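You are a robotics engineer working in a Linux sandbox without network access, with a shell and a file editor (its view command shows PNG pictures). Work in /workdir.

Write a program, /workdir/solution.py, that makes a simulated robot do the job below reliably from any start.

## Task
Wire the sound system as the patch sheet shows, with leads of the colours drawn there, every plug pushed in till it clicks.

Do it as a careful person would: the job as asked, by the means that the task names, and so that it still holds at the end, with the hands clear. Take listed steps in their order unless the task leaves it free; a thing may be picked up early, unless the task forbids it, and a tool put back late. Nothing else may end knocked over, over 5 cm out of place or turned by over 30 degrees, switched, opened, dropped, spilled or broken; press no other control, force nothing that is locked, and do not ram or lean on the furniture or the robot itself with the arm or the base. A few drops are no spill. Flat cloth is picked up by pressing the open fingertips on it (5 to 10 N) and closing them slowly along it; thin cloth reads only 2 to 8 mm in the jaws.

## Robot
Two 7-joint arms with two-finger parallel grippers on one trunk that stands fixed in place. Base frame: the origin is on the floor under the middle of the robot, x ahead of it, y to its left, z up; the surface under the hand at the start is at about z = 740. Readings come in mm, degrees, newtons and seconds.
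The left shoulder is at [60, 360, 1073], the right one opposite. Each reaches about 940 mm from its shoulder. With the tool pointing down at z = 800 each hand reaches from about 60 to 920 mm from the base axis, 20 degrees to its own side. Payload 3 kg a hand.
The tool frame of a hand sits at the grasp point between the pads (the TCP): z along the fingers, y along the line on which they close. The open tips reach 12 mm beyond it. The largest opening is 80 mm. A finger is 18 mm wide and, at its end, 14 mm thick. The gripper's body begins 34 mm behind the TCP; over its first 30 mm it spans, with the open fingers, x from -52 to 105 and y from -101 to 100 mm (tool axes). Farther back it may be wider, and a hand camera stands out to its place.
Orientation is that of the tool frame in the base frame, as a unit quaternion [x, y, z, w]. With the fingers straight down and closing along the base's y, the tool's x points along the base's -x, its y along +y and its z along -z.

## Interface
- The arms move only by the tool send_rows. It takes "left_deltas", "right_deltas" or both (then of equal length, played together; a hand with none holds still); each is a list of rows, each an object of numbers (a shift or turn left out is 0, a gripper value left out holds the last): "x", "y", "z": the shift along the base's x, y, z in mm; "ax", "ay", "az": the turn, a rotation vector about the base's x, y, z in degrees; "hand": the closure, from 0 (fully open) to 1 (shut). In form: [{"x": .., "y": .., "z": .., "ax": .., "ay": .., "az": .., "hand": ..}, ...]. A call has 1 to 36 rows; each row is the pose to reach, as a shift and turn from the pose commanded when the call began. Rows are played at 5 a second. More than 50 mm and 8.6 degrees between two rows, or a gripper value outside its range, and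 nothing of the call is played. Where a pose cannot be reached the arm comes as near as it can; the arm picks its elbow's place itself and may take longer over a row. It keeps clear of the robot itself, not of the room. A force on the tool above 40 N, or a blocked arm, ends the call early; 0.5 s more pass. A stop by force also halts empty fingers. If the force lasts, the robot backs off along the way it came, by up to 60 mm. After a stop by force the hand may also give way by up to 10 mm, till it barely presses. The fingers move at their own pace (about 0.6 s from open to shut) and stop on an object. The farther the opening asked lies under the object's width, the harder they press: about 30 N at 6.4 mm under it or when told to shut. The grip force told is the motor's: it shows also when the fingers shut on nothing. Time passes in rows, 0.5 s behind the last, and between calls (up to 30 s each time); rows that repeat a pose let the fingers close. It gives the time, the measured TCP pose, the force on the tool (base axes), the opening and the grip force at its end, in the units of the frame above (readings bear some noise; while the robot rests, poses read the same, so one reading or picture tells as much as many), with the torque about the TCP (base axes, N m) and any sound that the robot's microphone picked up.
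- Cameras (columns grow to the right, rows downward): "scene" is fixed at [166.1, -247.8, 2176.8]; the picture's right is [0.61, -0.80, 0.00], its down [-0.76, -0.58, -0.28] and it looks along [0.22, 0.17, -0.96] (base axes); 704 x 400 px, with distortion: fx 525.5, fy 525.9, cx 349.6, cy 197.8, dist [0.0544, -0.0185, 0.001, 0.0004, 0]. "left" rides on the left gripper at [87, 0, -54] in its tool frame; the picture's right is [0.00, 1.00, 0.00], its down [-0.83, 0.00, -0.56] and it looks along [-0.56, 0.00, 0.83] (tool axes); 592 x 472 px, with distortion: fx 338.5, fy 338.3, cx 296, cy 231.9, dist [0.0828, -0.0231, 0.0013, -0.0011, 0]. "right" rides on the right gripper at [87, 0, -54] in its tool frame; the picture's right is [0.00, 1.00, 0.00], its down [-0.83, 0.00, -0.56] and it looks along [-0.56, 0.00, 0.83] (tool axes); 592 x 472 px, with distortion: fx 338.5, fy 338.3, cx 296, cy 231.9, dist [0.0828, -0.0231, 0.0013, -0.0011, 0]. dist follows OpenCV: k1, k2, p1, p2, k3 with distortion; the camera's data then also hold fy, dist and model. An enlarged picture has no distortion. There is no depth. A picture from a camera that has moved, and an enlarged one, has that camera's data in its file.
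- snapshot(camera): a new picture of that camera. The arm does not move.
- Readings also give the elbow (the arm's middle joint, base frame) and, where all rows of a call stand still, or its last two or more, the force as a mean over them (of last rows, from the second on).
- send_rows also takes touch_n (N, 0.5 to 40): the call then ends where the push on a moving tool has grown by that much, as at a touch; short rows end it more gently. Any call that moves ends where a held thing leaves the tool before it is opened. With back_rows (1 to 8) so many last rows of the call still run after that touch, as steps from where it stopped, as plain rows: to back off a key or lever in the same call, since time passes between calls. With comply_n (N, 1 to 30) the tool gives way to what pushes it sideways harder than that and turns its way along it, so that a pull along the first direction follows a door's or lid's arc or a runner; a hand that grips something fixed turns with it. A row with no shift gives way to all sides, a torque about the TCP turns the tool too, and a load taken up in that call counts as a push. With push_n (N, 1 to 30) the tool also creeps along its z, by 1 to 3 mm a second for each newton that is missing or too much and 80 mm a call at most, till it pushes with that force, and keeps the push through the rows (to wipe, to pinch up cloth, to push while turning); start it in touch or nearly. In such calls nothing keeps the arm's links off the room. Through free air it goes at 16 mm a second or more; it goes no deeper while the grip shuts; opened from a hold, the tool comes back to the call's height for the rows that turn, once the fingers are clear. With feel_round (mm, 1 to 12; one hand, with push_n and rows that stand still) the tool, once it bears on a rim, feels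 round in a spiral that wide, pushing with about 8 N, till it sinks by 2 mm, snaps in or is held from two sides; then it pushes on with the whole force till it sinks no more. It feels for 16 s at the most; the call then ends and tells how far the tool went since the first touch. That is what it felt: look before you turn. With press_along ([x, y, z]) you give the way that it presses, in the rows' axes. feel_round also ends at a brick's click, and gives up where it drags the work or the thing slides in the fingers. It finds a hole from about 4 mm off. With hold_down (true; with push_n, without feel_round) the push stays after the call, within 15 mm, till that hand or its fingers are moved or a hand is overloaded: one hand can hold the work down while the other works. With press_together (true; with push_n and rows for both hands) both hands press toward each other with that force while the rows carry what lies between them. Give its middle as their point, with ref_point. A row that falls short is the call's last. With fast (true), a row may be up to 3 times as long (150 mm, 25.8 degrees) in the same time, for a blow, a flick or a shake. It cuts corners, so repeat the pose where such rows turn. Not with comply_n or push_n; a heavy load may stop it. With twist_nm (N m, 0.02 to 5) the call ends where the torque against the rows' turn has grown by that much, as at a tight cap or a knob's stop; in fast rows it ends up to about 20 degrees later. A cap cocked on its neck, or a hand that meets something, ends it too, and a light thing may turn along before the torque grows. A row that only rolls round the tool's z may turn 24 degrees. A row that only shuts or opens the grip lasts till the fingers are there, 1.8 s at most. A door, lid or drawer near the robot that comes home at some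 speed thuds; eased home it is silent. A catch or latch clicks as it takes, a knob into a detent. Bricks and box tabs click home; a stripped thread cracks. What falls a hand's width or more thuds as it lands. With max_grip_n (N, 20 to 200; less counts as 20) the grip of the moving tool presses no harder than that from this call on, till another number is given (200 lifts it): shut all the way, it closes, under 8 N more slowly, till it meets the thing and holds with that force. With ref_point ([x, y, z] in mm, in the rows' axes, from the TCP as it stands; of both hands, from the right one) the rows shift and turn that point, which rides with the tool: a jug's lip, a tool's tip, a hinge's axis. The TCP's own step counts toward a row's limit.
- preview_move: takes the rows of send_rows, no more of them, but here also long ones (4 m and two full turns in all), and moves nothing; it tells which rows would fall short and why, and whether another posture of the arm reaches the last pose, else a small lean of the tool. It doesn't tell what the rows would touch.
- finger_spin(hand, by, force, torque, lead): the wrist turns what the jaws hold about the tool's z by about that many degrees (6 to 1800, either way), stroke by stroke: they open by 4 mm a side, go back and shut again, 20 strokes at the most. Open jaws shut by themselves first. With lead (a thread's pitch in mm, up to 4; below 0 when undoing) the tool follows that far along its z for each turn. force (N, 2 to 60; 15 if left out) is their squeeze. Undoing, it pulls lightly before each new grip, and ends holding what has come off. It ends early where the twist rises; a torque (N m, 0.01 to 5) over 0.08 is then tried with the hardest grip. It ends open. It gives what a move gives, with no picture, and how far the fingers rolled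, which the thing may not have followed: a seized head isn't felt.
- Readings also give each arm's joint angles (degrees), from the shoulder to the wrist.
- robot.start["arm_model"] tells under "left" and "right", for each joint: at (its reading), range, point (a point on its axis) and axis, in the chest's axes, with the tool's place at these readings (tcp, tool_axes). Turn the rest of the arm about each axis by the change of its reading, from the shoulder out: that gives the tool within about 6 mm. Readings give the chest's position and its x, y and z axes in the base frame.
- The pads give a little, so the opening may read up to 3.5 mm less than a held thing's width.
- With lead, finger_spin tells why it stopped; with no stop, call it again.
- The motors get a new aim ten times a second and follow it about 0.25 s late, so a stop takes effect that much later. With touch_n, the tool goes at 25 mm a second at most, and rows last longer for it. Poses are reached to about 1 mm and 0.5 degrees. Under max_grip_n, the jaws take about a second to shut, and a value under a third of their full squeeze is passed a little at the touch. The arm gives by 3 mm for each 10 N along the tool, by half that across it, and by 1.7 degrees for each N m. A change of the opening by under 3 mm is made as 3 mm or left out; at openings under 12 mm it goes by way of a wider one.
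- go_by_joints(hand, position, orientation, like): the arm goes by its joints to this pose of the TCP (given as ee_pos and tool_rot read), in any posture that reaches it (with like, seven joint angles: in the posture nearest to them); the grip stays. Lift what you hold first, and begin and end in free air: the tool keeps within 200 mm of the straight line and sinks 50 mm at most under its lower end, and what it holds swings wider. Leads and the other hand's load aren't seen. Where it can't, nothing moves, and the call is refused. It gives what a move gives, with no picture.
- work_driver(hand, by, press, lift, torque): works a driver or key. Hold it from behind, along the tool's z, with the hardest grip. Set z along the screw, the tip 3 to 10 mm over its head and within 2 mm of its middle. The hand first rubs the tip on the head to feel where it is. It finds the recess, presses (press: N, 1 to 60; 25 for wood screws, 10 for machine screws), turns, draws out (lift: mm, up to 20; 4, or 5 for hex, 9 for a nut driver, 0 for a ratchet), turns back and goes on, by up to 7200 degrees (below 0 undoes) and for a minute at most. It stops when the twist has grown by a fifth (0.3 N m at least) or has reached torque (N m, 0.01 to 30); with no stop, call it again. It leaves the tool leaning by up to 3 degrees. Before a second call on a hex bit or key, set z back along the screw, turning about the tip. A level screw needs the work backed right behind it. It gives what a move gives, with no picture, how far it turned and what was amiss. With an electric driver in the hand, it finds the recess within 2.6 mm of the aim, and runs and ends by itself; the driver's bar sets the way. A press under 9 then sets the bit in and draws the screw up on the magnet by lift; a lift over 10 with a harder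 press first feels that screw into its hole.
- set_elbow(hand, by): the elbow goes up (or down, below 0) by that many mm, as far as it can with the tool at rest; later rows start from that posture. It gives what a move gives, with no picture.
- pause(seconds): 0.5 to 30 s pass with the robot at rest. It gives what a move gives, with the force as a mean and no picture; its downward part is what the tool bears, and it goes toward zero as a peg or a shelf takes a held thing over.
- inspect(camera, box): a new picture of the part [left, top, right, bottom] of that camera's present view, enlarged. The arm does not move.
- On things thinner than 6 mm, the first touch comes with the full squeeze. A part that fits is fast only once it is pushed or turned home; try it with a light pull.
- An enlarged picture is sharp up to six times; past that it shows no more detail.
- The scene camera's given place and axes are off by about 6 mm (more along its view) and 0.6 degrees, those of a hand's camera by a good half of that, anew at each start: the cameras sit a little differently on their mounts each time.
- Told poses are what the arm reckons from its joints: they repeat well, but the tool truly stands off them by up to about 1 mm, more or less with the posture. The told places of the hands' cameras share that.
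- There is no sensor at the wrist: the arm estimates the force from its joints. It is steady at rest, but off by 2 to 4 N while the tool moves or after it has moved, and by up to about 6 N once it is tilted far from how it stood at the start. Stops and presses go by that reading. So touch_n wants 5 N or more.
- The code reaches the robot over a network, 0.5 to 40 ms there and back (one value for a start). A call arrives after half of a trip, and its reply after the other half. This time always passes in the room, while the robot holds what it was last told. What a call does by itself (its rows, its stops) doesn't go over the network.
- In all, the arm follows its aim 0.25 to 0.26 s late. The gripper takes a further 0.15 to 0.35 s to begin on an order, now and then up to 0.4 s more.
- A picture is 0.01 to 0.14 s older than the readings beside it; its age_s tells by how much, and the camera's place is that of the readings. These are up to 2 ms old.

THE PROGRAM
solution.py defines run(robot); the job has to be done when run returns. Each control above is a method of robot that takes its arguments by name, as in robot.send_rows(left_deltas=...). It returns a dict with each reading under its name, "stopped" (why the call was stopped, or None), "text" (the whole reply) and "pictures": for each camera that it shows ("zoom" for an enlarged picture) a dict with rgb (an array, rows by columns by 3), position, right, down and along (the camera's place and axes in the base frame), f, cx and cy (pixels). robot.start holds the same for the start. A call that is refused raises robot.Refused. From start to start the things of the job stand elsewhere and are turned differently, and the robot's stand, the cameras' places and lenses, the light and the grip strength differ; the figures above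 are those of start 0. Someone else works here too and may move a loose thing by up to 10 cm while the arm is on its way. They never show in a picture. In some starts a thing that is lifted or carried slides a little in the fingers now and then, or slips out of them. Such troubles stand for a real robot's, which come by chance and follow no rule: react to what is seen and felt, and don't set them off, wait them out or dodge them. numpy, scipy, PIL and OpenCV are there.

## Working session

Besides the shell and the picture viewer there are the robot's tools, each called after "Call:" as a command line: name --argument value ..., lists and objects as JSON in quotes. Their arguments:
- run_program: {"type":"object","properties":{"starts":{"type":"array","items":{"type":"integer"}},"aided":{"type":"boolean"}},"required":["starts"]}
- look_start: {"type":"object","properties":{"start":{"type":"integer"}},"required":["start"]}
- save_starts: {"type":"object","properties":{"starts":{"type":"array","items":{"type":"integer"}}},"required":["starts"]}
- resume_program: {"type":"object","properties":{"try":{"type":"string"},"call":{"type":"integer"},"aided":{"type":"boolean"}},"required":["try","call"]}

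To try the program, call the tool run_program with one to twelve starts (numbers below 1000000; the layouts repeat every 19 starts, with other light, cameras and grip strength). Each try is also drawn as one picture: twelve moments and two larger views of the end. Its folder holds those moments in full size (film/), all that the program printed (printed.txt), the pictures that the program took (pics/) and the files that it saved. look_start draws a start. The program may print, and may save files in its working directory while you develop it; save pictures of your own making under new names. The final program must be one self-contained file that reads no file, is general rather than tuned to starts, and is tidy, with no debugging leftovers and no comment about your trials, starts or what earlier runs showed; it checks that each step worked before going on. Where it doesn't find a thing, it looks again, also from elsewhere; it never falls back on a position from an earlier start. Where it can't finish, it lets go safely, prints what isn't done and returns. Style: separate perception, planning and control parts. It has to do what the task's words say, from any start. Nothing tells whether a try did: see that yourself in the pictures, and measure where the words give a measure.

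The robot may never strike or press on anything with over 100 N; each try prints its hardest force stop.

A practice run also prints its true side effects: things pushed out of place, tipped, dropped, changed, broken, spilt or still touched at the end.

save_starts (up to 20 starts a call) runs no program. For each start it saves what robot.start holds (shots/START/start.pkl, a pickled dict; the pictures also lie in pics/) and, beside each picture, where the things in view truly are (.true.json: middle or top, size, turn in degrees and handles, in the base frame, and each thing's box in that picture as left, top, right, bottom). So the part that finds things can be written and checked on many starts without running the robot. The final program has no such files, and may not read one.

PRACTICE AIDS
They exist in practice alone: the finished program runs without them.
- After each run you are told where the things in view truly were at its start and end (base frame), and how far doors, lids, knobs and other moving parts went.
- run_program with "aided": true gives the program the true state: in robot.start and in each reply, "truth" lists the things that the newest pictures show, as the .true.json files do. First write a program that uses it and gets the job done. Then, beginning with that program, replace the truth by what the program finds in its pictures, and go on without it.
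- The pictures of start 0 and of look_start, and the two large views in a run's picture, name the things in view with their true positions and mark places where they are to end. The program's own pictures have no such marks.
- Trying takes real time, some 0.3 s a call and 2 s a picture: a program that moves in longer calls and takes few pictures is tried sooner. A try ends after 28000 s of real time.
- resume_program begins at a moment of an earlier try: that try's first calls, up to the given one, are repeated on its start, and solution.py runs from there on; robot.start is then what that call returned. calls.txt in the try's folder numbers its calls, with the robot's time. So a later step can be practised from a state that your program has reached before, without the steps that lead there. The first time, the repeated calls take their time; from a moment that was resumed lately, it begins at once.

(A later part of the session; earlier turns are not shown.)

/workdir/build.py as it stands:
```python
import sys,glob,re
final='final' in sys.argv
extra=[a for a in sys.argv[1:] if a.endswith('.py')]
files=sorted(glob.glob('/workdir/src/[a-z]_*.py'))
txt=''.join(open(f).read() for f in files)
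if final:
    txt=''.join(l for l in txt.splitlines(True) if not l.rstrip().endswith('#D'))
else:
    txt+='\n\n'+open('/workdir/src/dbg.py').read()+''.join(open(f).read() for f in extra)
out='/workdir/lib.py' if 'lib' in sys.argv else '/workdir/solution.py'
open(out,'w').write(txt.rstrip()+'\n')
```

```bash
cd /workdir && cat src/d_leads.py src/y_arm.py src/dbg.py t_survey.py dev.py viz.py mont.py
```

```text
# ----------------------------------------------------------------------------------------------
# Perception: plugs and cords on the table
# ----------------------------------------------------------------------------------------------

@dataclass(eq=False)
class Plug:
    position: np.ndarray      # the barrel's middle
    yaw: float                # toward the tip
    colour: int
    score: float = 1.0

    def point(self, along, across=0.0):
        along, across = np.asarray(along, float)[..., None], np.asarray(across, float)[..., None]
        return self.position + along * heading(self.yaw) + across * heading(self.yaw + 90)


def grid(along, across):
    return np.stack(np.meshgrid(along, across), -1).reshape(-1, 2)


class TableMap:
    """A picture laid flat on the table, split into the leads' colours. Rows run along x, columns along y."""
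    BARREL = grid(np.linspace(-13, 13, 9), np.linspace(-6, 6, 5))
    AROUND = np.r_[grid(np.linspace(-12, 12, 5), [-10.5, 10.5]), grid([-18.5, 18.5], [-7, -5, 5, 7])]
    COLLAR = grid([17.5, 21, 25, 29], [-2, 0, 2])
    BOOT = grid([-18, -20, -22], [-1, 0, 1])
    CORD = grid([-28, -31, -34], [0])

    def __init__(self, view, hues, units, middle, size, step):
        self.view, self.step = view, step
        self.z = TABLE_Z + BARREL_RADIUS - 1.5
        self.corner = np.r_[np.asarray(middle)[:2] - np.asarray(size) / 2, self.z]
        shape = tuple(int(length / step) for length in size)
        image, seen = view.flatten(self.corner, [step, 0, 0], [0, step, 0], shape)
        self.on_units = self._cover(units, shape)
        self.seen = seen & ~self.on_units
        self.image = balanced(image, self.seen)
        hue, saturation, value = hsv(cv2.GaussianBlur(self.image, (0, 0), 0.7 / step))
        strength = np.clip((saturation - 0.27) / 0.25, 0, 1) * np.clip((value - 0.12) / 0.1, 0, 1) * self.seen
        self.tints = [(strength * np.clip((32 - np.abs(wrap(hue - tint))) / 12, 0, 1)).astype(np.float32)
                      for tint in hues]
        self.coloured = np.max(self.tints, 0)
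        self.dark = (np.clip((0.55 - value) / 0.25, 0, 1) * (1 - self.coloured) * self.seen).astype(np.float32)

    def _cover(self, units, shape):
        cover = np.zeros(shape, np.uint8)
        for box in units:
            half = box.half_width() + 3
            corners = [box.front().point(left, before, up)
                       for left in (-half, half) for before in (1.0, -400.0) for up in (0.0, UNIT_HEIGHT)]
            cells = self.cells(self.view.at_height(corners, self.z))[:, ::-1]
            cv2.fillConvexPoly(cover, cv2.convexHull(cells.astype(np.int32)), 1)
        return cover > 0

    def cells(self, points):
        return (np.asarray(points)[..., :2] - self.corner[:2]) / self.step

    def points(self, mask):
        return self.corner[:2] + self.step * np.argwhere(mask)

    def read(self, layer, points):
        cells = self.cells(points)
        return sample(layer, cells[..., 0], cells[..., 1])

    def as_seen(self, plug):
        """Where a raised plug shows in the map."""
        position = self.view.at_height(plug.position, self.z)
        return Plug(position, plug.yaw, plug.colour)

    def _plug_score(self, colour, poses):
        """How much a plug of this colour shows at each pose (x, y, yaw)."""
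        cos, sin = (f(np.radians(poses[:, 2:])) for f in (np.cos, np.sin))

        def mean(layer, spots):
            points = np.stack([poses[:, :1] + cos * spots[:, 0] - sin * spots[:, 1],
                               poses[:, 1:2] + sin * spots[:, 0] + cos * spots[:, 1]], -1)
            return self.read(layer, points).mean(1)

        own = self.tints[colour]
        barrel = 0.4 * mean(own, self.BARREL) + 0.6 * np.minimum(mean(self.coloured, self.BARREL),
                                                                 2 * mean(own, self.BARREL))
        return (barrel - 0.45 * mean(own, self.AROUND) - 0.3 * mean(own, self.COLLAR)
                + 0.3 * mean(self.dark, self.BOOT) - 0.15 * mean(own, self.BOOT) + 0.2 * mean(self.coloured, self.CORD))

    def find_plugs(self, colour):
        """The plugs of a colour that show in the map, the clearest first."""
        thick = cv2.GaussianBlur(self.tints[colour], (0, 0), 4.5 / self.step)
        seeds = self.points((thick > 0.55) & (thick == ndimage.maximum_filter(thick, int(9 / self.step))))
        coarse = np.array([(along * np.cos(np.radians(yaw)), along * np.sin(np.radians(yaw)), yaw)
                           for yaw in range(0, 360, 8) for along in range(-10, 11, 2)])
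        moves = np.array(list(itertools.product((0, -1, 1, -2, 2), repeat=3)))
        found = []
        for seed in seeds:
            poses = coarse + np.r_[seed, 0]
            for size in ([1.5, 1.5, 4], [0.7, 0.7, 2], [0.3, 0.3, 0.8], [0, 0, 0]):
                scores = self._plug_score(colour, poses)
                pose = poses[np.argmax(scores)]
                poses = pose + moves * size
            found.append(Plug(np.r_[pose[:2], self.z], wrap(pose[2]), colour, float(scores.max())))
        plugs = []
        for plug in sorted(found, key=lambda plug: -plug.score):
            if plug.score > 0.85 and all(np.linalg.norm(plug.position - other.position) > 14 for other in plugs):
                plugs.append(plug)
        return plugs

    def follow_cord(self, plug, others, length=620.0):
        """Follows a plug's cord, which is stiff, through its crossings.

        Gives for each of the other plugs that it may lead to a list of (cost, path), and the best open path.
        """
        stride, turns = 4.0, np.radians(np.arange(-20.0, 20.1, 2.5))
        own = cv2.GaussianBlur(self.tints[plug.colour], (0, 0), 1.2 / self.step)
        ridge = np.minimum(own / 0.8, 1.0)
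        hidden = np.maximum(self.coloured - self.tints[plug.colour], ~self.seen).astype(np.float32)
        price = (3.0 * (1 - ridge) ** 2 * (1 - 0.85 * cv2.dilate(hidden, np.ones((3, 3))))).astype(np.float32)
        angle = np.radians(plug.yaw + 180 + np.array([-8.0, 0.0, 8.0]).repeat(3))
        place = plug.point(np.full(9, BOOT_END_AT), np.tile([-1.5, 0, 1.5], 3))[:, :2]
        cost, bend = np.zeros(9), np.zeros(9)
        places, parents, arrivals = [place], [], {other: [] for other in others}

        def path_to(level, index):
            path = []
            for k in range(level, -1, -1):
                path.append(places[k][index])
                index = parents[k - 1][index] if k else 0
            return np.array(path[::-1])

        open_end = 0, 0
        for level in range(1, int(length / stride)):
            parent = np.repeat(np.arange(len(cost)), len(turns))
            turn = np.tile(turns, len(cost))
            angle = angle[parent] + turn
            step = stride * np.c_[np.cos(angle), np.sin(angle)]
            place = place[parent] + step
            met = self.read(price, np.stack([place, place - step / 2], 1)).mean(1)
            cost = cost[parent] + met + 6.0 * turn ** 2 + 10.0 * (turn - bend[parent]) ** 2
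            bend = 0.6 * bend[parent] + 0.4 * turn
            order = np.argsort(cost)
            order = order[cost[order] < cost[order[0]] + 14]
            keys = np.round(np.c_[place[order] / 1.5, angle[order] / 0.07]).astype(np.int64) @ [1 << 40, 1 << 20, 1]
            keep = order[np.sort(np.unique(keys, return_index=True)[1])[:900]]
            place, angle, cost, bend = place[keep], angle[keep], cost[keep], bend[keep]
            places.append(place)
            parents.append(parent[keep])
            if met[keep[0]] < 0.6 and cost[0] < 6 + 0.3 * level:
                open_end = level, 0
            for other in others:
                miss = np.linalg.norm(place - other.point(BOOT_END_AT - 2)[:2], axis=1)
                skew = np.abs(wrap(np.degrees(angle) - other.yaw))
                total = np.where((miss < 5) & (skew < 35), cost + (miss / 4) ** 2 + (skew / 20) ** 2, np.inf)
                if np.isfinite(total.min()):
                    arrivals[other].append((float(total.min()), path_to(level, int(np.argmin(total)))))
        return arrivals, path_to(*open_end)


def path_length(path):
    return float(np.linalg.norm(np.diff(path, axis=0), axis=1).sum())


# ----------------------------------------------------------------------------------------------
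# Control: the arms
# ----------------------------------------------------------------------------------------------

class Arms:
    """Moves the hands along straight lines and keeps the newest readings."""
    MAX_ROWS = 36

    def __init__(self, robot):
        self.robot = robot
        self.reading = robot.start
        self.aim = {hand: self.pose(hand) for hand in HANDS}
        self.mount = {hand: np.zeros(6) for hand in HANDS}

    def pose(self, hand):
        return Pose(np.array(self.reading[hand + "_ee_pos"], float),
                    Rotation.from_quat(self.reading[hand + "_tool_rot"]))

    def opening(self, hand):
        return self.reading[hand + "_gripper_width"]

    def look(self, hand, box=None):
        if box is None:
            return View(self.robot.snapshot(camera=hand)["pictures"][hand], self.mount[hand])
        return View(self.robot.inspect(camera=hand, box=box)["pictures"]["zoom"], self.mount[hand])

    def _steps(self, hand, poses, stride):
        steps, last = [], self.aim[hand]
        for pose in poses:
            shift = pose.position - last.position
            turn = (pose.rotation * last.rotation.inv()).as_rotvec()
            count = int(np.ceil(max(np.linalg.norm(shift) / stride, np.degrees(np.linalg.norm(turn)) / 8.0, 1)))
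            steps += [Pose(last.position + shift * k / count, Rotation.from_rotvec(turn * k / count) * last.rotation)
                      for k in range(1, count + 1)]
            last = pose
        return steps

    def _rows(self, hand, steps, opening):
        rows = []
        for step in steps:
            shift = step.position - self.aim[hand].position
            turn = (step.rotation * self.aim[hand].rotation.inv()).as_rotvec(degrees=True)
            rows.append({k: float(v) for k, v in zip(("x", "y", "z", "ax", "ay", "az"), (*shift, *turn))})
            if opening is not None:
                rows[-1]["hand"] = float(np.clip(1 - opening / FULL_OPENING, 0, 1))
        return rows

    def follow(self, paths, opening=None, stride=46.0, rest=0, **options):
        """Takes each named hand through its poses. Returns whether nothing stopped them."""
        steps = {hand: self._steps(hand, poses, stride) for hand, poses in paths.items()}
        count = max(map(len, steps.values())) + rest
        steps = {hand: path + path[-1:] * (count - len(path)) for hand, path in steps.items()}
        for first in range(0, count, self.MAX_ROWS):
            parts = {hand: path[first:first + self.MAX_ROWS] for hand, path in steps.items()}
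            rows = {hand + "_deltas": self._rows(hand, part, opening) for hand, part in parts.items()}
            self.reading = self.robot.send_rows(**rows, **options)
            DBG.move(self, parts, options)  #D
            for hand, part in parts.items():
                reached = self.pose(hand)
                astray = np.linalg.norm(reached.position - part[-1].position) > 8.0
                self.aim[hand] = reached if self.reading["stopped"] or astray or "push_n" in options else part[-1]
            if self.reading["stopped"]:
                return False
        return True

    def move(self, hand, *poses, **options):
        return self.follow({hand: poses or [self.aim[hand]]}, **options)


class DBG:
    n = 0
    @staticmethod
    def move(arms, parts, options):
        st = arms.reading
        for h, part in parts.items():
            e = np.array(st[h + '_ee_pos']) - part[-1].position
            r = (Rotation.from_quat(st[h + '_tool_rot']) * part[-1].rotation.inv()).as_rotvec(degrees=True)
            ex = [l for l in st['text'].split('\n') if not l.startswith(('left', 'right', 'chest', 't:'))]
            print(f"   t{st['t']} {h[0]} n{len(part)} {part[-1].position.round(1)} e{e.round(1)} r{r.round(1)} F{st[h+'_force']} w{st[h+'_gripper_width']} j{np.round(st[h+'_joint angles']).astype(int).tolist()}", options or '', [x[:110] for x in ex] or '')
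    @staticmethod
    def save(name, obj):
        import pickle
        DBG.n += 1
        pickle.dump(obj, open(f'd{DBG.n:03d}_{name}.pkl', 'wb'))


def run(robot):
    import time
    arms = Arms(robot)
    log = {'truth': robot.start.get('truth')}
    arms.follow({h: [viewing_pose(np.array([560., y, TABLE_Z]), 0, -22, 430)] for h, y in zip(HANDS, (290, -130))}, rest=1)
    vs = [arms.look(h) for h in HANDS]
    log['over'] = [v.picture for v in vs]
    row = find_row(vs); print(row)
    log['row'] = (row.origin, row.yaw)
    plan = [((170, 0, 10, 260), (-330, 0, 10, 260)), ((170, -35, 20, 200), (-300, 35, 20, 200)), ((170, 30, -5, 220), (-300, -30, -5, 220)),
            ((-60, -15, 10, 240), (-440, 15, 5, 200)), ((300, -15, 5, 200), (-80, 15, 10, 240))]
    log['sock'] = []
    for pair in plan:
        arms.follow({h: [viewing_pose(row.point(l, 0, SOCKET_HEIGHT), row.yaw + a, t, d)] for h, (l, a, t, d) in zip(HANDS, pair)}, rest=1)
        log['sock'] += [(h, arms.look(h).picture) for h in HANDS]
    arms.follow({'left': [viewing_pose(row.point(330, 150), row.yaw, -25, 400)], 'right': [viewing_pose(row.point(-80, -200, 170), row.yaw, 18, 430)]}, rest=1)
    log['sheet'] = [arms.look('right').picture, arms.look('right', [116, 90, 476, 376]).picture]
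    DBG.save('survey', log)
import json, numpy as np, cv2, glob
from PIL import Image
def load(path):
    d=json.load(open(path[:-4]+'.json'))
    for k in ('position','right','down','along','dist'):
        if k in d: d[k]=np.array(d[k],float)
    d['rgb']=np.array(Image.open(path).convert('RGB'))
    return d
class Cam:
    def __init__(s,p):
        s.rgb=p['rgb']; s.c=p['position']; R=np.array([p['right'],p['down'],p['along']]); u,_,vt=np.linalg.svd(R); s.R=u@vt
        s.K=np.array([[p['f'],0,p['cx']],[0,p.get('fy',p['f']),p['cy']],[0,0,1]]); s.d=p.get('dist',np.zeros(5))
    def proj(s,P):
        q=(np.asarray(P,float)-s.c)@s.R.T; x=q[...,0]/q[...,2]; y=q[...,1]/q[...,2]; r=x*x+y*y; k1,k2,p1,p2,k3=s.d
        g=1+k1*r+k2*r*r+k3*r**3
        return np.stack([s.K[0,0]*(x*g+2*p1*x*y+p2*(r+2*x*x))+s.K[0,2], s.K[1,1]*(y*g+p1*(r+2*y*y)+2*p2*x*y)+s.K[1,2]],-1)
    def ray(s,uv):
        n=cv2.undistortPoints(np.array(uv,float).reshape(-1,1,2),s.K,s.d).reshape(-1,2)
        v=np.c_[n,np.ones(len(n))]@s.R; return v/np.linalg.norm(v,axis=1,keepdims=True)
    def warp(s,o,a,b,na,nb):
        P=np.array(o)+np.arange(na)[None,:,None]*np.array(a)+np.arange(nb)[:,None,None]*np.array(b)
        uv=s.proj(P).astype(np.float32); return cv2.remap(s.rgb,uv[...,0],uv[...,1],cv2.INTER_CUBIC)
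def tri(cs,uvs):
    A=np.zeros((3,3)); b=np.zeros(3)
    for c,uv in zip(cs,uvs):
        v=c.ray([uv])[0]; M=np.eye(3)-np.outer(v,v); A+=M; b+=M@c.c
    return np.linalg.solve(A,b)
from lib import *
from PIL import Image
def draw(tm,plugs=(),paths=(),scale=1.0,pts=(),boxes=(),text=None):
    im=np.clip(tm.image*200,0,255).astype(np.uint8); im[~tm.seen]//=2
    k=scale*tm.step
    im=cv2.resize(im,None,fx=k,fy=k,interpolation=cv2.INTER_CUBIC)
    im=np.ascontiguousarray(im[::-1,::-1]); H,W=im.shape[:2]
    def px(p):
        c=(tm.cells(p)+.5)*k-.5; return np.round(np.stack([W-1-c[...,1],H-1-c[...,0]],-1)).astype(np.int32)
    for p in plugs:
        cv2.polylines(im,[px(p.point([-15,15,15,49,15,15,-15],[-8,-8,0,0,0,8,8]))],True,(255,0,0),1)
        cv2.putText(im,f'{p.score:.2f}',tuple(int(v) for v in px(p.point(55))),0,.35,(0,0,0),1)
    cols=[(255,0,0),(0,0,0),(0,255,255),(255,0,255),(0,0,255),(255,255,255)]
    for i,p in enumerate(paths): cv2.polylines(im,[px(p)],False,cols[i%6],1)
    for p in pts: 
        q=px(p); q=q[(q[:,0]>=0)&(q[:,0]<W)&(q[:,1]>=0)&(q[:,1]<H)]; im[q[:,1],q[:,0]]=(255,0,0)
    for b in boxes: cv2.polylines(im,[px(b)],True,(0,0,255),1)
    if text: cv2.putText(im,text,(3,14),0,.45,(255,255,0),1)
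    return im
def sheet_of(ims,cols,out='/workdir/v/m.png'):
    h=max(i.shape[0] for i in ims); w=max(i.shape[1] for i in ims)
    W=np.zeros((h*((len(ims)+cols-1)//cols),w*cols,3),np.uint8)
    for j,i in enumerate(ims): W[h*(j//cols):h*(j//cols)+i.shape[0],w*(j%cols):w*(j%cols)+i.shape[1]]=i
    Image.fromarray(W).save(out)
import sys
from PIL import Image, ImageDraw
def mont(files,out,cols=2,rot=False,scale=1):
    ims=[Image.open(f).convert('RGB') for f in files]
    if rot: ims=[i.rotate(180) for i in ims]
    if scale!=1: ims=[i.resize((int(i.width*scale),int(i.height*scale)),Image.LANCZOS) for i in ims]
    w=max(i.width for i in ims); h=max(i.height for i in ims)
    W=Image.new('RGB',(w*cols,h*((len(ims)+cols-1)//cols)))
    for j,i in enumerate(ims):
        ImageDraw.Draw(i).text((3,3),files[j].split('/')[-1],fill=(255,0,0))
        W.paste(i,(w*(j%cols),h*(j//cols)))
    W.save(out)
if __name__=='__main__':
    import argparse
    p=argparse.ArgumentParser(); p.add_argument('files',nargs='+'); p.add_argument('-o',default='/workdir/v/m.png'); p.add_argument('-c',type=int,default=2); p.add_argument('-r',action='store_true'); p.add_argument('-s',type=float,default=1)
    a=p.parse_args(); mont(a.files,a.o,a.c,a.r,a.s)
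```

```bash
cd /workdir && python3 mont.py -c 4 -s 0.7 shots/{0,1,2,3,4,5,6,7,8,9,10,11}/pics/000_scene.png 2>/dev/null || ls shots/0 shots/0/pics; cat t2.py; cat t1.py
```

```text
import pickle,time
from viz import *
np.set_printoptions(precision=2,suppress=True,linewidth=200)
ims=[]
for st in (5,14,18):
    L=pickle.load(open(f'runs/006_start{st}/d001_survey.pkl','rb'))
    for p in L['sheet']:
        v=View(p); t=time.time(); print(sheet_box(v),read_sheet(v),time.time()-t)
    row=find_row([View(p) for p in L['over']]); S=[]
    for h,p in L['sock']:
        v=View(p); S+=[(h,v,px,q) for px,q in find_rings(v,row,786)]
    lab=group_sockets(np.array([s[3] for s in S]),row,(3,6,3,3))
    m,U,e=adjust([S[k]+(l,) for k,l in lab.items()],(3,6,3,3),row)
    T=[t for t in L['truth'] if t['name']=='jack plug']
    for h,p in zip(HANDS,L['over']):
        v=View(p,m[h]); t=time.time()
        tm=TableMap(v,[143,48,268],U,[row.origin[0]-200,v.position[1]],(460,760),1.0)
        P=[];paths=[]
        for c in range(3):
            Q=tm.find_plugs(c); P+=Q
            for q in Q:
                arr,op=tm.follow_cord(q,[o for o in Q if o is not q])
                res=[(round(float(o.position[1])),[(round(a[0],1),int(path_length(a[1]))) for a in sorted(l,key=lambda a:a[0])[:1]]) for o,l in arr.items() if l]
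                c0=q.point(12); tt=min(T,key=lambda t:np.linalg.norm(t['centre'][:2]-c0[:2]))
                print(st,h,c,q.position[:2],round(q.score,2),'err',(c0-tt['centre'])[:2],round(wrap(q.yaw-tt['yaw']-90)),res)
                al=[a for l in arr.values() for a in l]
                paths.append(min(al,key=lambda a:a[0])[1] if al else op)
        print(time.time()-t)
        ims.append(draw(tm,P,paths,1.2))
sheet_of(ims,2)
import pickle,time
from lib import *
from dev import load
np.set_printoptions(precision=2,suppress=True,linewidth=200)
for i in range(19):
    s=pickle.load(open(f'shots/{i}/start.pkl','rb'))
    r=find_row([View(s['pictures'][h]) for h in HANDS]); print(i,r and (r.origin.round()[:2],round(float(r.yaw),1)),end='; ')
print(find_row([View(load(f'runs/006_start1/pics/{f}.png')) for f in ('002_left','003_right')]))
for st in (5,14,18):
    L=pickle.load(open(f'runs/006_start{st}/d001_survey.pkl','rb'))
    row=find_row([View(p) for p in L['over']]); print(row)
    t=time.time(); S=[]
    for h,p in L['sock']:
        v=View(p); R=find_rings(v,row,786)
        print(h,sorted([(int(row.left(q)),int(row.before(q)),round(centre_ring(v,q,row.yaw)[1],2)) for _,q in R]))
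        S+=[(h,v,px,q) for px,q in R]
    lab=group_sockets(np.array([s[3] for s in S]),row,(3,6,3,3)); print(len(S),lab and len(lab),time.time()-t)
    m,U,e=adjust([S[k]+(l,) for k,l in lab.items()],(3,6,3,3),row); print(m,e); [print(u) for u in U]; print(time.time()-t)
```

View /workdir/start0/pics/000_left.png

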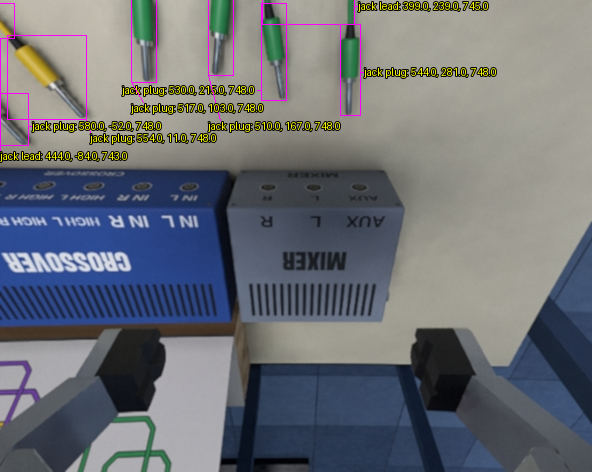

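View /workdir/start0/pics/000_scene.png

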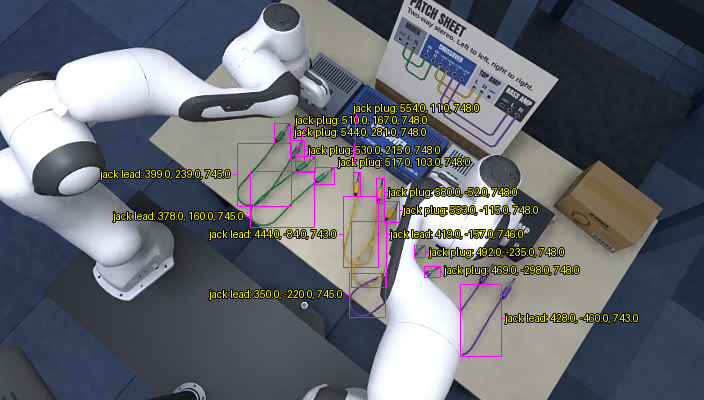

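```bash
cd /workdir && cp v/m.png v/scenes.png && python3 build.py lib && python3 t2.py | cut -c1-170 | tail -60
```

```text
5 left 1 [522.11 -33.52] 0.91 err [15.36 50.06] -173 []
5.077128171920776
5 right 1 [558.43  32.73] 1.5 err [ 0.4  -0.43] 0 [(-34, [(3.0, 416)]), (83, [(4.0, 412)]), (131, [(4.5, 428)])]
5 right 1 [561.53 -33.97] 1.5 err [0.53 1.03] 3 [(33, [(3.2, 419)]), (83, [(4.4, 407)]), (131, [(3.9, 423)])]
5 right 1 [526.83  83.33] 1.5 err [-0.18  1.58] -178 [(33, [(4.1, 411)]), (-34, [(4.4, 403)]), (131, [(3.1, 415)])]
5 right 1 [524.36 130.82] 1.46 err [1.16 1.97] -178 [(33, [(4.4, 423)]), (-34, [(3.7, 419)]), (83, [(3.2, 415)])]
5 right 1 [487.11  86.85] 0.96 err [-63.33   8.48] -17 [(33, [(77.6, 616)]), (-34, [(77.7, 607)]), (83, [(77.1, 604)]), (131, [(77.0, 615)])]
5 right 2 [ 496.83 -156.97] 1.5 err [ 0.83 -0.97] -1 []
5 right 2 [ 475.83 -237.97] 1.5 err [-20.47 -84.63] -14 []
5 right 2 [ 461.45 -304.12] 1.5 err [ -34.89 -150.94] -15 []
5 right 2 [482.83 -86.97] 1.49 err [-0.22  0.03] 0 []
4.748708009719849
[58, 118, 460, 356] Sheet(counts=[3, 6, 3, 3], hues=[141.962890625, 47.52643585205078, 267.04296875], links=[Link(colour=0, ends=((0, 1), (1, 0))), Link(colour=0, ends=((
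[0, 42, 569, 444] None 0.19401788711547852
14 left 0 [476.22 168.21] 1.46 err [-0.8  -0.12] -1 []
14 left 0 [496.02 284.47] 1.46 err [-0.06  1.04] 0 []
14 left 0 [476.9  229.49] 1.45 err [-0.11  0.07] 0 []
14 left 0 [504.   351.89] 1.43 err [-0.07  0.63] 1 []
14 left 1 [463.6   52.59] 1.5 err [-1.4  -0.25] 180 []
14 left 1 [439.     5.09] 1.46 err [-0.65 -1.43] 179 []
3.1422314643859863
14 right 0 [474.74 169.95] 1.43 err [-2.38  2.62] 4 []
14 right 1 [ 470.3 -120.3] 1.5 err [-3.34 -0.16] -2 []
14 right 1 [490.1 -54.9] 1.5 err [-3.54  0.24] -2 []
14 right 1 [461.6  53.4] 1.5 err [-3.41  0.82] -179 []
14 right 1 [435.6   8.7] 1.46 err [-3.69  2.65] -178 []
14 right 2 [ 504.3 -350.2] 1.5 err [ 22.71 -89.9 ] -28 []
14 right 2 [ 477.48 -267.02] 1.5 err [-3.73 -0.77] 1 []
14 right 2 [ 479.3 -411.9] 1.5 err [  -2.48 -152.16] -31 []
14 right 2 [ 471.52 -201.75] 1.49 err [-2.9 -0.6] 0 []
5.747766971588135
[0, 0, 592, 305] None 0.30725836753845215
None None 0.13706326484680176
18 left 0 [591.9  481.29] 1.5 err [ 0.85 -0.7 ] 1 [(413, [(2.9, 420)])]
18 left 0 [658.9  272.99] 1.5 err [ 0.93 -1.28] -2 [(333, [(11.1, 420)])]
18 left 0 [596.1  413.39] 1.49 err [ 1.07 -0.77] 0 [(481, [(2.9, 419)])]
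18 left 0 [627.8  332.99] 1.49 err [0.65 0.1 ] 0 [(273, [(10.7, 420)])]
18 left 1 [639.2  103.69] 1.5 err [ 0.32 -1.81] 0 [(41, [(2.6, 420)]), (3, [(6.6, 291)]), (13, [(5.8, 323)])]
18 left 1 [659.48 216.32] 1.49 err [ 1.37 -1.27] -1 [(148, [(3.1, 419)])]
18 left 1 [634.   147.99] 1.49 err [ 1.48 -2.47] -2 [(216, [(2.8, 424)])]
18 left 1 [664.42  40.51] 1.45 err [-0.51 -1.84] 1 [(104, [(2.5, 416)]), (-9, [(6.8, 120)])]
18 left 1 [540.12   2.59] 1.02 err [-6.33 15.85] 26 [(104, [(5.9, 292)])]
18 left 1 [504.57  -8.9 ] 0.98 err [-63.13  -0.25] 156 [(41, [(6.1, 119)]), (13, [(4.3, 28)])]
18 left 1 [628.26  24.94] 0.92 err [-58.22 -27.91] -173 []
18 left 1 [575.6   13.39] 0.86 err [29.5  26.17] 23 [(104, [(5.4, 328)]), (-9, [(4.7, 27)])]
18 left 2 [543.9  -11.01] 1.49 err [-0.33 -2.68] 0 []
7.344001293182373
18 right 1 [632.9 150.1] 1.47 err [0.54 0.19] 1 []
18 right 1 [664.92  43.11] 1.46 err [-0.11  0.99] 2 [(106, [(4.2, 424)])]
18 right 1 [640.42 106.11] 1.45 err [1.64 0.37] -1 [(43, [(4.0, 419)])]
18 right 1 [658.2 218.1] 1.41 err [0.12 0.76] 1 []
18 right 1 [618.58 226.28] 0.95 err [-63.28  12.11] 178 []
18 right 2 [555.92 -74.18] 1.49 err [0.82 0.32] 0 [(-9, [(3.1, 415)]), (-215, [(3.7, 320)]), (-69, [(2.1, 188)])]
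18 right 2 [545.4  -8.6] 1.49 err [ 1.13 -0.11] 1 [(-74, [(2.9, 415)]), (-155, [(4.3, 512)]), (-85, [(2.0, 187)])]
18 right 2 [ 603.5 -215.3] 1.48 err [  46.97 -148.16] -36 [(-74, [(3.9, 319)]), (-9, [(10.1, 503)]), (-155, [(3.4, 419)]), (-69, [(9.2, 271)])]
18 right 2 [ 635.49 -155.36] 1.47 err [ 79.05 -88.07] -35 [(-74, [(13.8, 123)]), (-9, [(4.8, 515)]), (-215, [(3.5, 419)]), (-69, [(3.9, 287)])]
18 right 2 [344.6  -85.11] 0.86 err [-222.81  -24.11] -99 [(-9, [(1.6, 187)])]
18 right 2 [516.45 -81.89] 0.86 err [-62.13 -12.03] -172 [(-155, [(36.9, 123)])]
18 right 2 [341.5  -69.37] 0.86 err [-218.84  -52.18] 100 [(-74, [(1.6, 187)]), (-155, [(3.2, 283)])]
6.515124559402466
```

View /workdir/v/m.png

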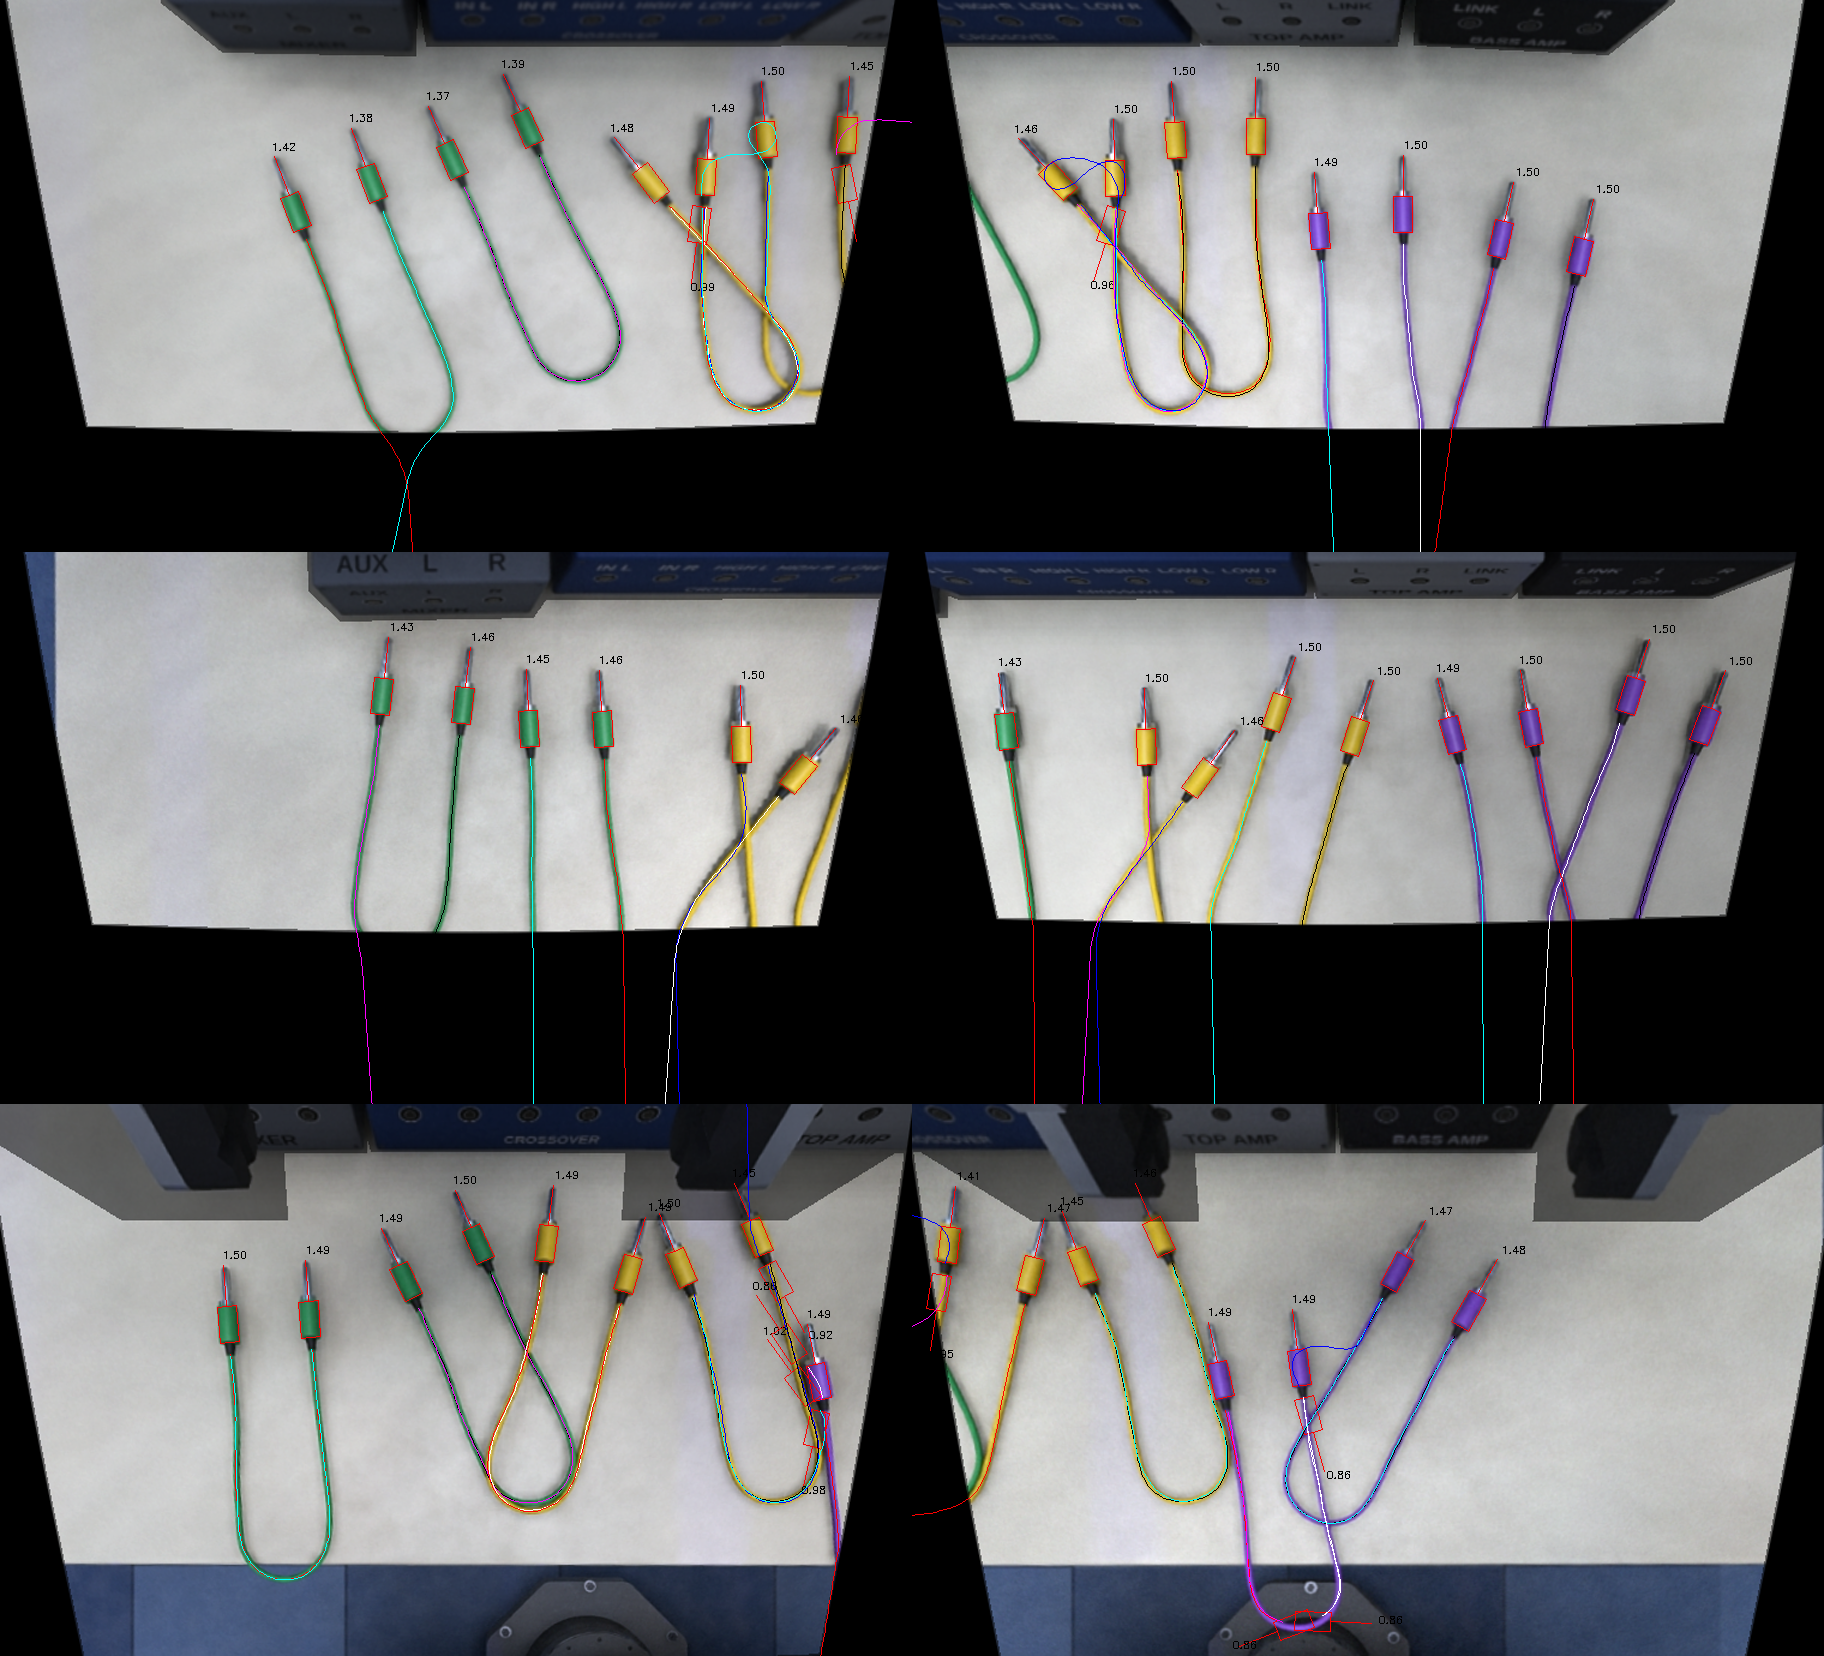

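View /workdir/v/scenes.png

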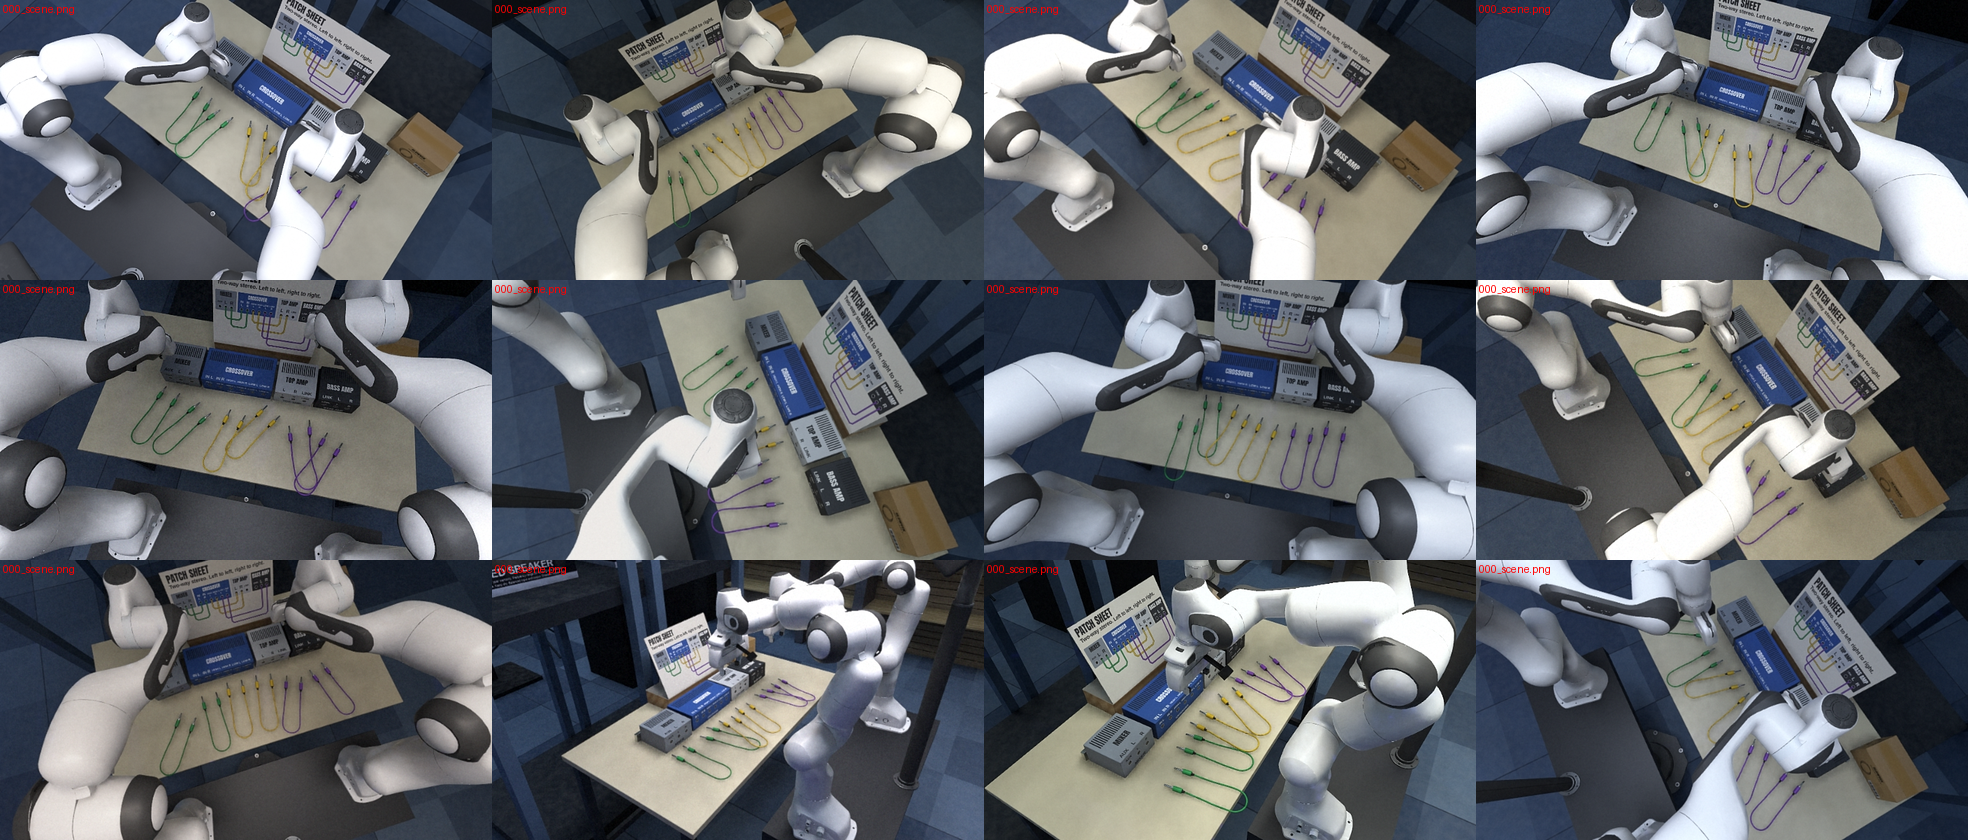

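```bash
cd /workdir && ls runs/005_start0 runs/005_start0/film runs/005_start0/pics | head -80; cat runs/005_start0/printed.txt | cut -c1-260 | head -70
```

```text
runs/005_start0:
calls.txt
film
film.png
pics
printed.txt
solution.py

runs/005_start0/film:
00_0s.png
01_8s.png
02_14s.png
03_21s.png
04_27s.png
05_27s.png
06_27s.png
07_33s.png
08_38s.png
09_45s.png
10_51s.png
11_51s.png

runs/005_start0/pics:
000_left.json
000_left.png
000_right.json
000_right.png
000_scene.json
000_scene.png
005_right.json
005_right.png
008_right.json
008_right.png
012_right.json
012_right.png
013_zoom.json
013_zoom.png
015_zoom.json
015_zoom.png
017_zoom.json
017_zoom.png
020_zoom.json
020_zoom.png
026_right.json
026_right.png
027_scene.json
027_scene.png
031_right.json
031_right.png
034_right.json
034_right.png
038_right.json
038_right.png
039_zoom.json
039_zoom.png
041_zoom.json
041_zoom.png
044_zoom.json
044_zoom.png
050_right.json
050_right.png
<class 'list'>
1.8 left [ 500.  400. 1050.] [499.6, 400.7, 1050.5] [0. 0. 0.] F [1.2, -3.3, 0.1] [0.45, 0.14, -0.2] w 80.0 0.0 None
4.1 right [ 541.  -115.4  830. ] [540.7, -115.4, 829.7] [-0.12 -0.06  0.29] F [-1.0, 0.0, 1.5] [0.05, -0.05, 0.1] w 36.0 0.2 None
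7.9 right [ 541.  -115.4  754.5] [540.9, -115.1, 754.7] [-0.12 -0.06  0.29] F [0.5, -1.8, 0.4] [0.25, 0.14, 0.1] w 36.0 0.0 None
9.2 right [ 541.  -115.4  754.5] [540.9, -115.1, 754.6] [-0.12 -0.06  0.29] F [0.6, -1.8, 0.2] [0.24, 0.14, 0.1] w 14.8 30.1 None
10.3 right [ 541.  -115.4  754.5] [540.9, -115.1, 754.7] [-0.12 -0.06  0.29] F [0.6, -1.8, 0.3] [0.24, 0.14, 0.1] w 14.8 29.5 None
11.9 right [ 531.  -115.4  810. ] [530.6, -115.8, 809.7] [-0.12 -0.06  0.29] F [-2.3, -0.8, -0.5] [0.13, -0.14, -0.01] w 14.8 29.7 None
13.8 right [564.   -6.5 792. ] [563.1, -6.4, 791.7] [-0.02  0.07  0.23] F [-0.4, -1.2, -1.2] [0.15, 0.09, 0.12] w 14.8 29.7 None
[([544.0, 281.0, 748.0], 4.0, 90), ([530.0, 215.0, 748.0], 8.0, 89), ([510.0, 167.0, 748.0], -14.0, 90), ([517.0, 103.0, 748.0], -12.0, 90), ([554.0, 11.0, 748.0], 29.0, 90), ([581.0, -51.0, 748.0], 27.0, 90), ([575.0, -6.0, 785.0], 0.0, 88), ([489.0, -240.0, 
14.8 right [586.   -6.5 792. ] [586.0, -6.7, 791.7] [-0.13  0.07  0.1 ] F [-1.2, 0.1, -0.6] [0.01, -0.01, -0.11] w 14.8 29.9 None
16.4 right [622.   -6.5 792. ] [591.3, -6.7, 791.3] [-0.24  0.29  0.09] F [-2.0, -0.2, -0.6] [0.03, -0.06, 0.0] w 14.8 29.9 stopped in row 5 (right hand): the force on the tool changed by as much as was asked; the commanded pose now lies on the row's line, as 
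    ["stopped in row 5 (right hand): the force on the tool changed by as much as was asked; the commanded pose now lies on the row's line, as far along as the tool got"] ['stopped', 'text', 't', 'stopped in row 5 (right hand)', 'truth', 'pictures']
21.3 right [591.3  -6.7 791.3] [622.0, -7.8, 793.1] [-0.55  0.34 -0.29] F [-4.2, -1.3, -0.7] [0.1, -0.2, 0.09] w 14.8 30.0 stopped in row 4 (right hand): it sank and bears again, or is held from two sides; the commanded pose is now the measured one
    ['the right tool went since the first touch: [30.6, -0.9, 1.7]', 'heard: snap', 'stopped in row 4 (right hand): it sank and bears again, or is held from two sides; the commanded pose is now the measured one'] ['stopped', 'text', 't', 'the right tool went s
22.4 right [622.   -7.8 793.1] [622.1, -7.7, 793.2] [0. 0. 0.] F [-3.1, 0.1, -0.7] [0.09, -0.18, 0.1] w 28.0 0.2 None
23.4 right [622.   -7.8 793.1] [622.0, -7.8, 793.1] [0. 0. 0.] F [-3.2, 0.1, -0.7] [0.09, -0.18, 0.1] w 28.0 0.1 None
25.1 right [612.   -7.8 853.1] [612.6, -7.9, 852.5] [ 0.11 -0.    0.01] F [0.6, -0.9, 0.2] [0.06, 0.1, 0.1] w 28.0 0.1 None
26.8 right [540.   -6.5 980. ] [539.6, -6.5, 980.1] [-0.11 -0.19  0.02] F [0.6, -1.1, 1.6] [0.08, 0.14, -0.11] w 79.6 0.1 None
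[([544.0, 281.0, 748.0], 4.0, 90), ([530.0, 215.0, 748.0], 8.0, 89), ([510.0, 167.0, 748.0], -14.0, 90), ([517.0, 103.0, 748.0], -12.0, 90), ([554.0, 11.0, 748.0], 29.0, 90), ([581.0, -51.0, 748.0], 27.0, 90), ([634.0, -7.0, 787.0], 0.0, 90), ([604.0, -193.0, 
[([544.0, 281.0, 748.0], 4.0, 90), ([530.0, 215.0, 748.0], 8.0, 89), ([510.0, 167.0, 748.0], -14.0, 90), ([517.0, 103.0, 748.0], -12.0, 90), ([554.0, 11.0, 748.0], 29.0, 90), ([581.0, -51.0, 748.0], 27.0, 90), ([634.0, -7.0, 787.0], 0.0, 90), ([604.0, -193.0, 
29.0 right [ 592.5 -189.7  830. ] [592.3, -189.6, 830.0] [0.04 0.05 0.28] F [-0.4, 1.5, -0.2] [-0.16, 0.02, -0.09] w 35.6 0.0 None
32.8 right [ 592.5 -189.7  754.5] [593.0, -189.3, 754.0] [-0.07  0.07  0.27] F [0.0, 0.9, -0.7] [-0.03, 0.05, -0.01] w 35.6 0.0 None
34.1 right [ 592.5 -189.7  754.5] [593.0, -189.2, 753.9] [-0.14  0.08 -0.19] F [0.8, 0.4, -0.9] [0.01, 0.1, 0.0] w 14.4 29.7 None
35.2 right [ 592.5 -189.7  754.5] [593.0, -189.2, 754.0] [-0.14  0.08 -0.19] F [0.7, 0.5, -1.0] [0.02, 0.11, 0.01] w 14.4 30.0 None
36.8 right [ 582.5 -189.7  810. ] [582.7, -190.0, 809.9] [-0.14  0.08 -0.19] F [0.5, 1.1, -1.7] [-0.01, 0.04, 0.02] w 14.4 30.2 None
38.1 right [ 564.  -174.5  792. ] [564.2, -174.6, 791.7] [ 0.15  0.18 -0.33] F [0.0, -1.9, -0.3] [0.15, 0.12, 0.17] w 14.4 30.1 None
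[([544.0, 281.0, 748.0], 4.0, 90), ([530.0, 215.0, 748.0], 8.0, 89), ([510.0, 167.0, 748.0], -14.0, 90), ([517.0, 103.0, 748.0], -12.0, 90), ([554.0, 11.0, 748.0], 28.0, 90), ([581.0, -51.0, 748.0], 27.0, 90), ([634.0, -7.0, 787.0], 0.0, 90), ([576.0, -174.0, 
39.1 right [ 586.  -174.5  792. ] [586.1, -174.2, 791.1] [ 0.14  0.07 -0.22] F [-0.6, -0.4, -0.2] [0.14, 0.04, 0.06] w 14.4 30.1 None
45.2 right [ 586.  -174.5  792. ] [623.2, -174.4, 792.2] [-0.43  1.79 -0.28] F [-3.3, -1.6, 2.3] [0.06, -0.12, 0.04] w 14.4 29.7 stopped in row 4 (right hand): it sank and bears again, or is held from two sides; the commanded pose is now the measured one
    ['the right tool went since the first touch: [19.7, 0.4, 0.5]', 'heard: snap', 'stopped in row 4 (right hand): it sank and bears again, or is held from two sides; the commanded pose is now the measured one'] ['stopped', 'text', 't', 'the right tool went si
46.2 right [ 623.2 -174.4  792.2] [623.2, -174.4, 792.2] [0. 0. 0.] F [-1.9, -1.2, 1.4] [0.06, -0.14, 0.05] w 27.6 0.0 None
47.1 right [ 623.2 -174.4  792.2] [623.2, -174.4, 792.2] [0. 0. 0.] F [-2.0, -1.4, 1.4] [0.07, -0.15, 0.05] w 27.6 0.1 None
48.8 right [ 613.2 -174.4  852.2] [613.4, -174.5, 851.9] [0. 0. 0.] F [0.4, -0.8, -1.9] [0.11, 0.13, 0.05] w 27.6 0.0 None
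50.6 right [ 540.  -174.5  980. ] [540.1, -174.4, 979.8] [-0.11 -0.19  0.02] F [-0.1, -3.7, 0.0] [0.25, 0.03, -0.25] w 79.6 0.0 None
[([544.0, 281.0, 748.0], 4.0, 90), ([530.0, 215.0, 748.0], 8.0, 89), ([510.0, 167.0, 748.0], -14.0, 90), ([517.0, 103.0, 748.0], -12.0, 90), ([554.0, 11.0, 748.0], 28.0, 90), ([581.0, -51.0, 748.0], 27.0, 90), ([634.0, -7.0, 787.0], 0.0, 90), ([634.0, -174.0, 
```

```bash
cd /workdir && python3 mont.py -r -c 3 runs/005_start0/pics/{005_right,012_right,026_right,031_right,038_right,050_right}.png
```

```text
(no output)
```

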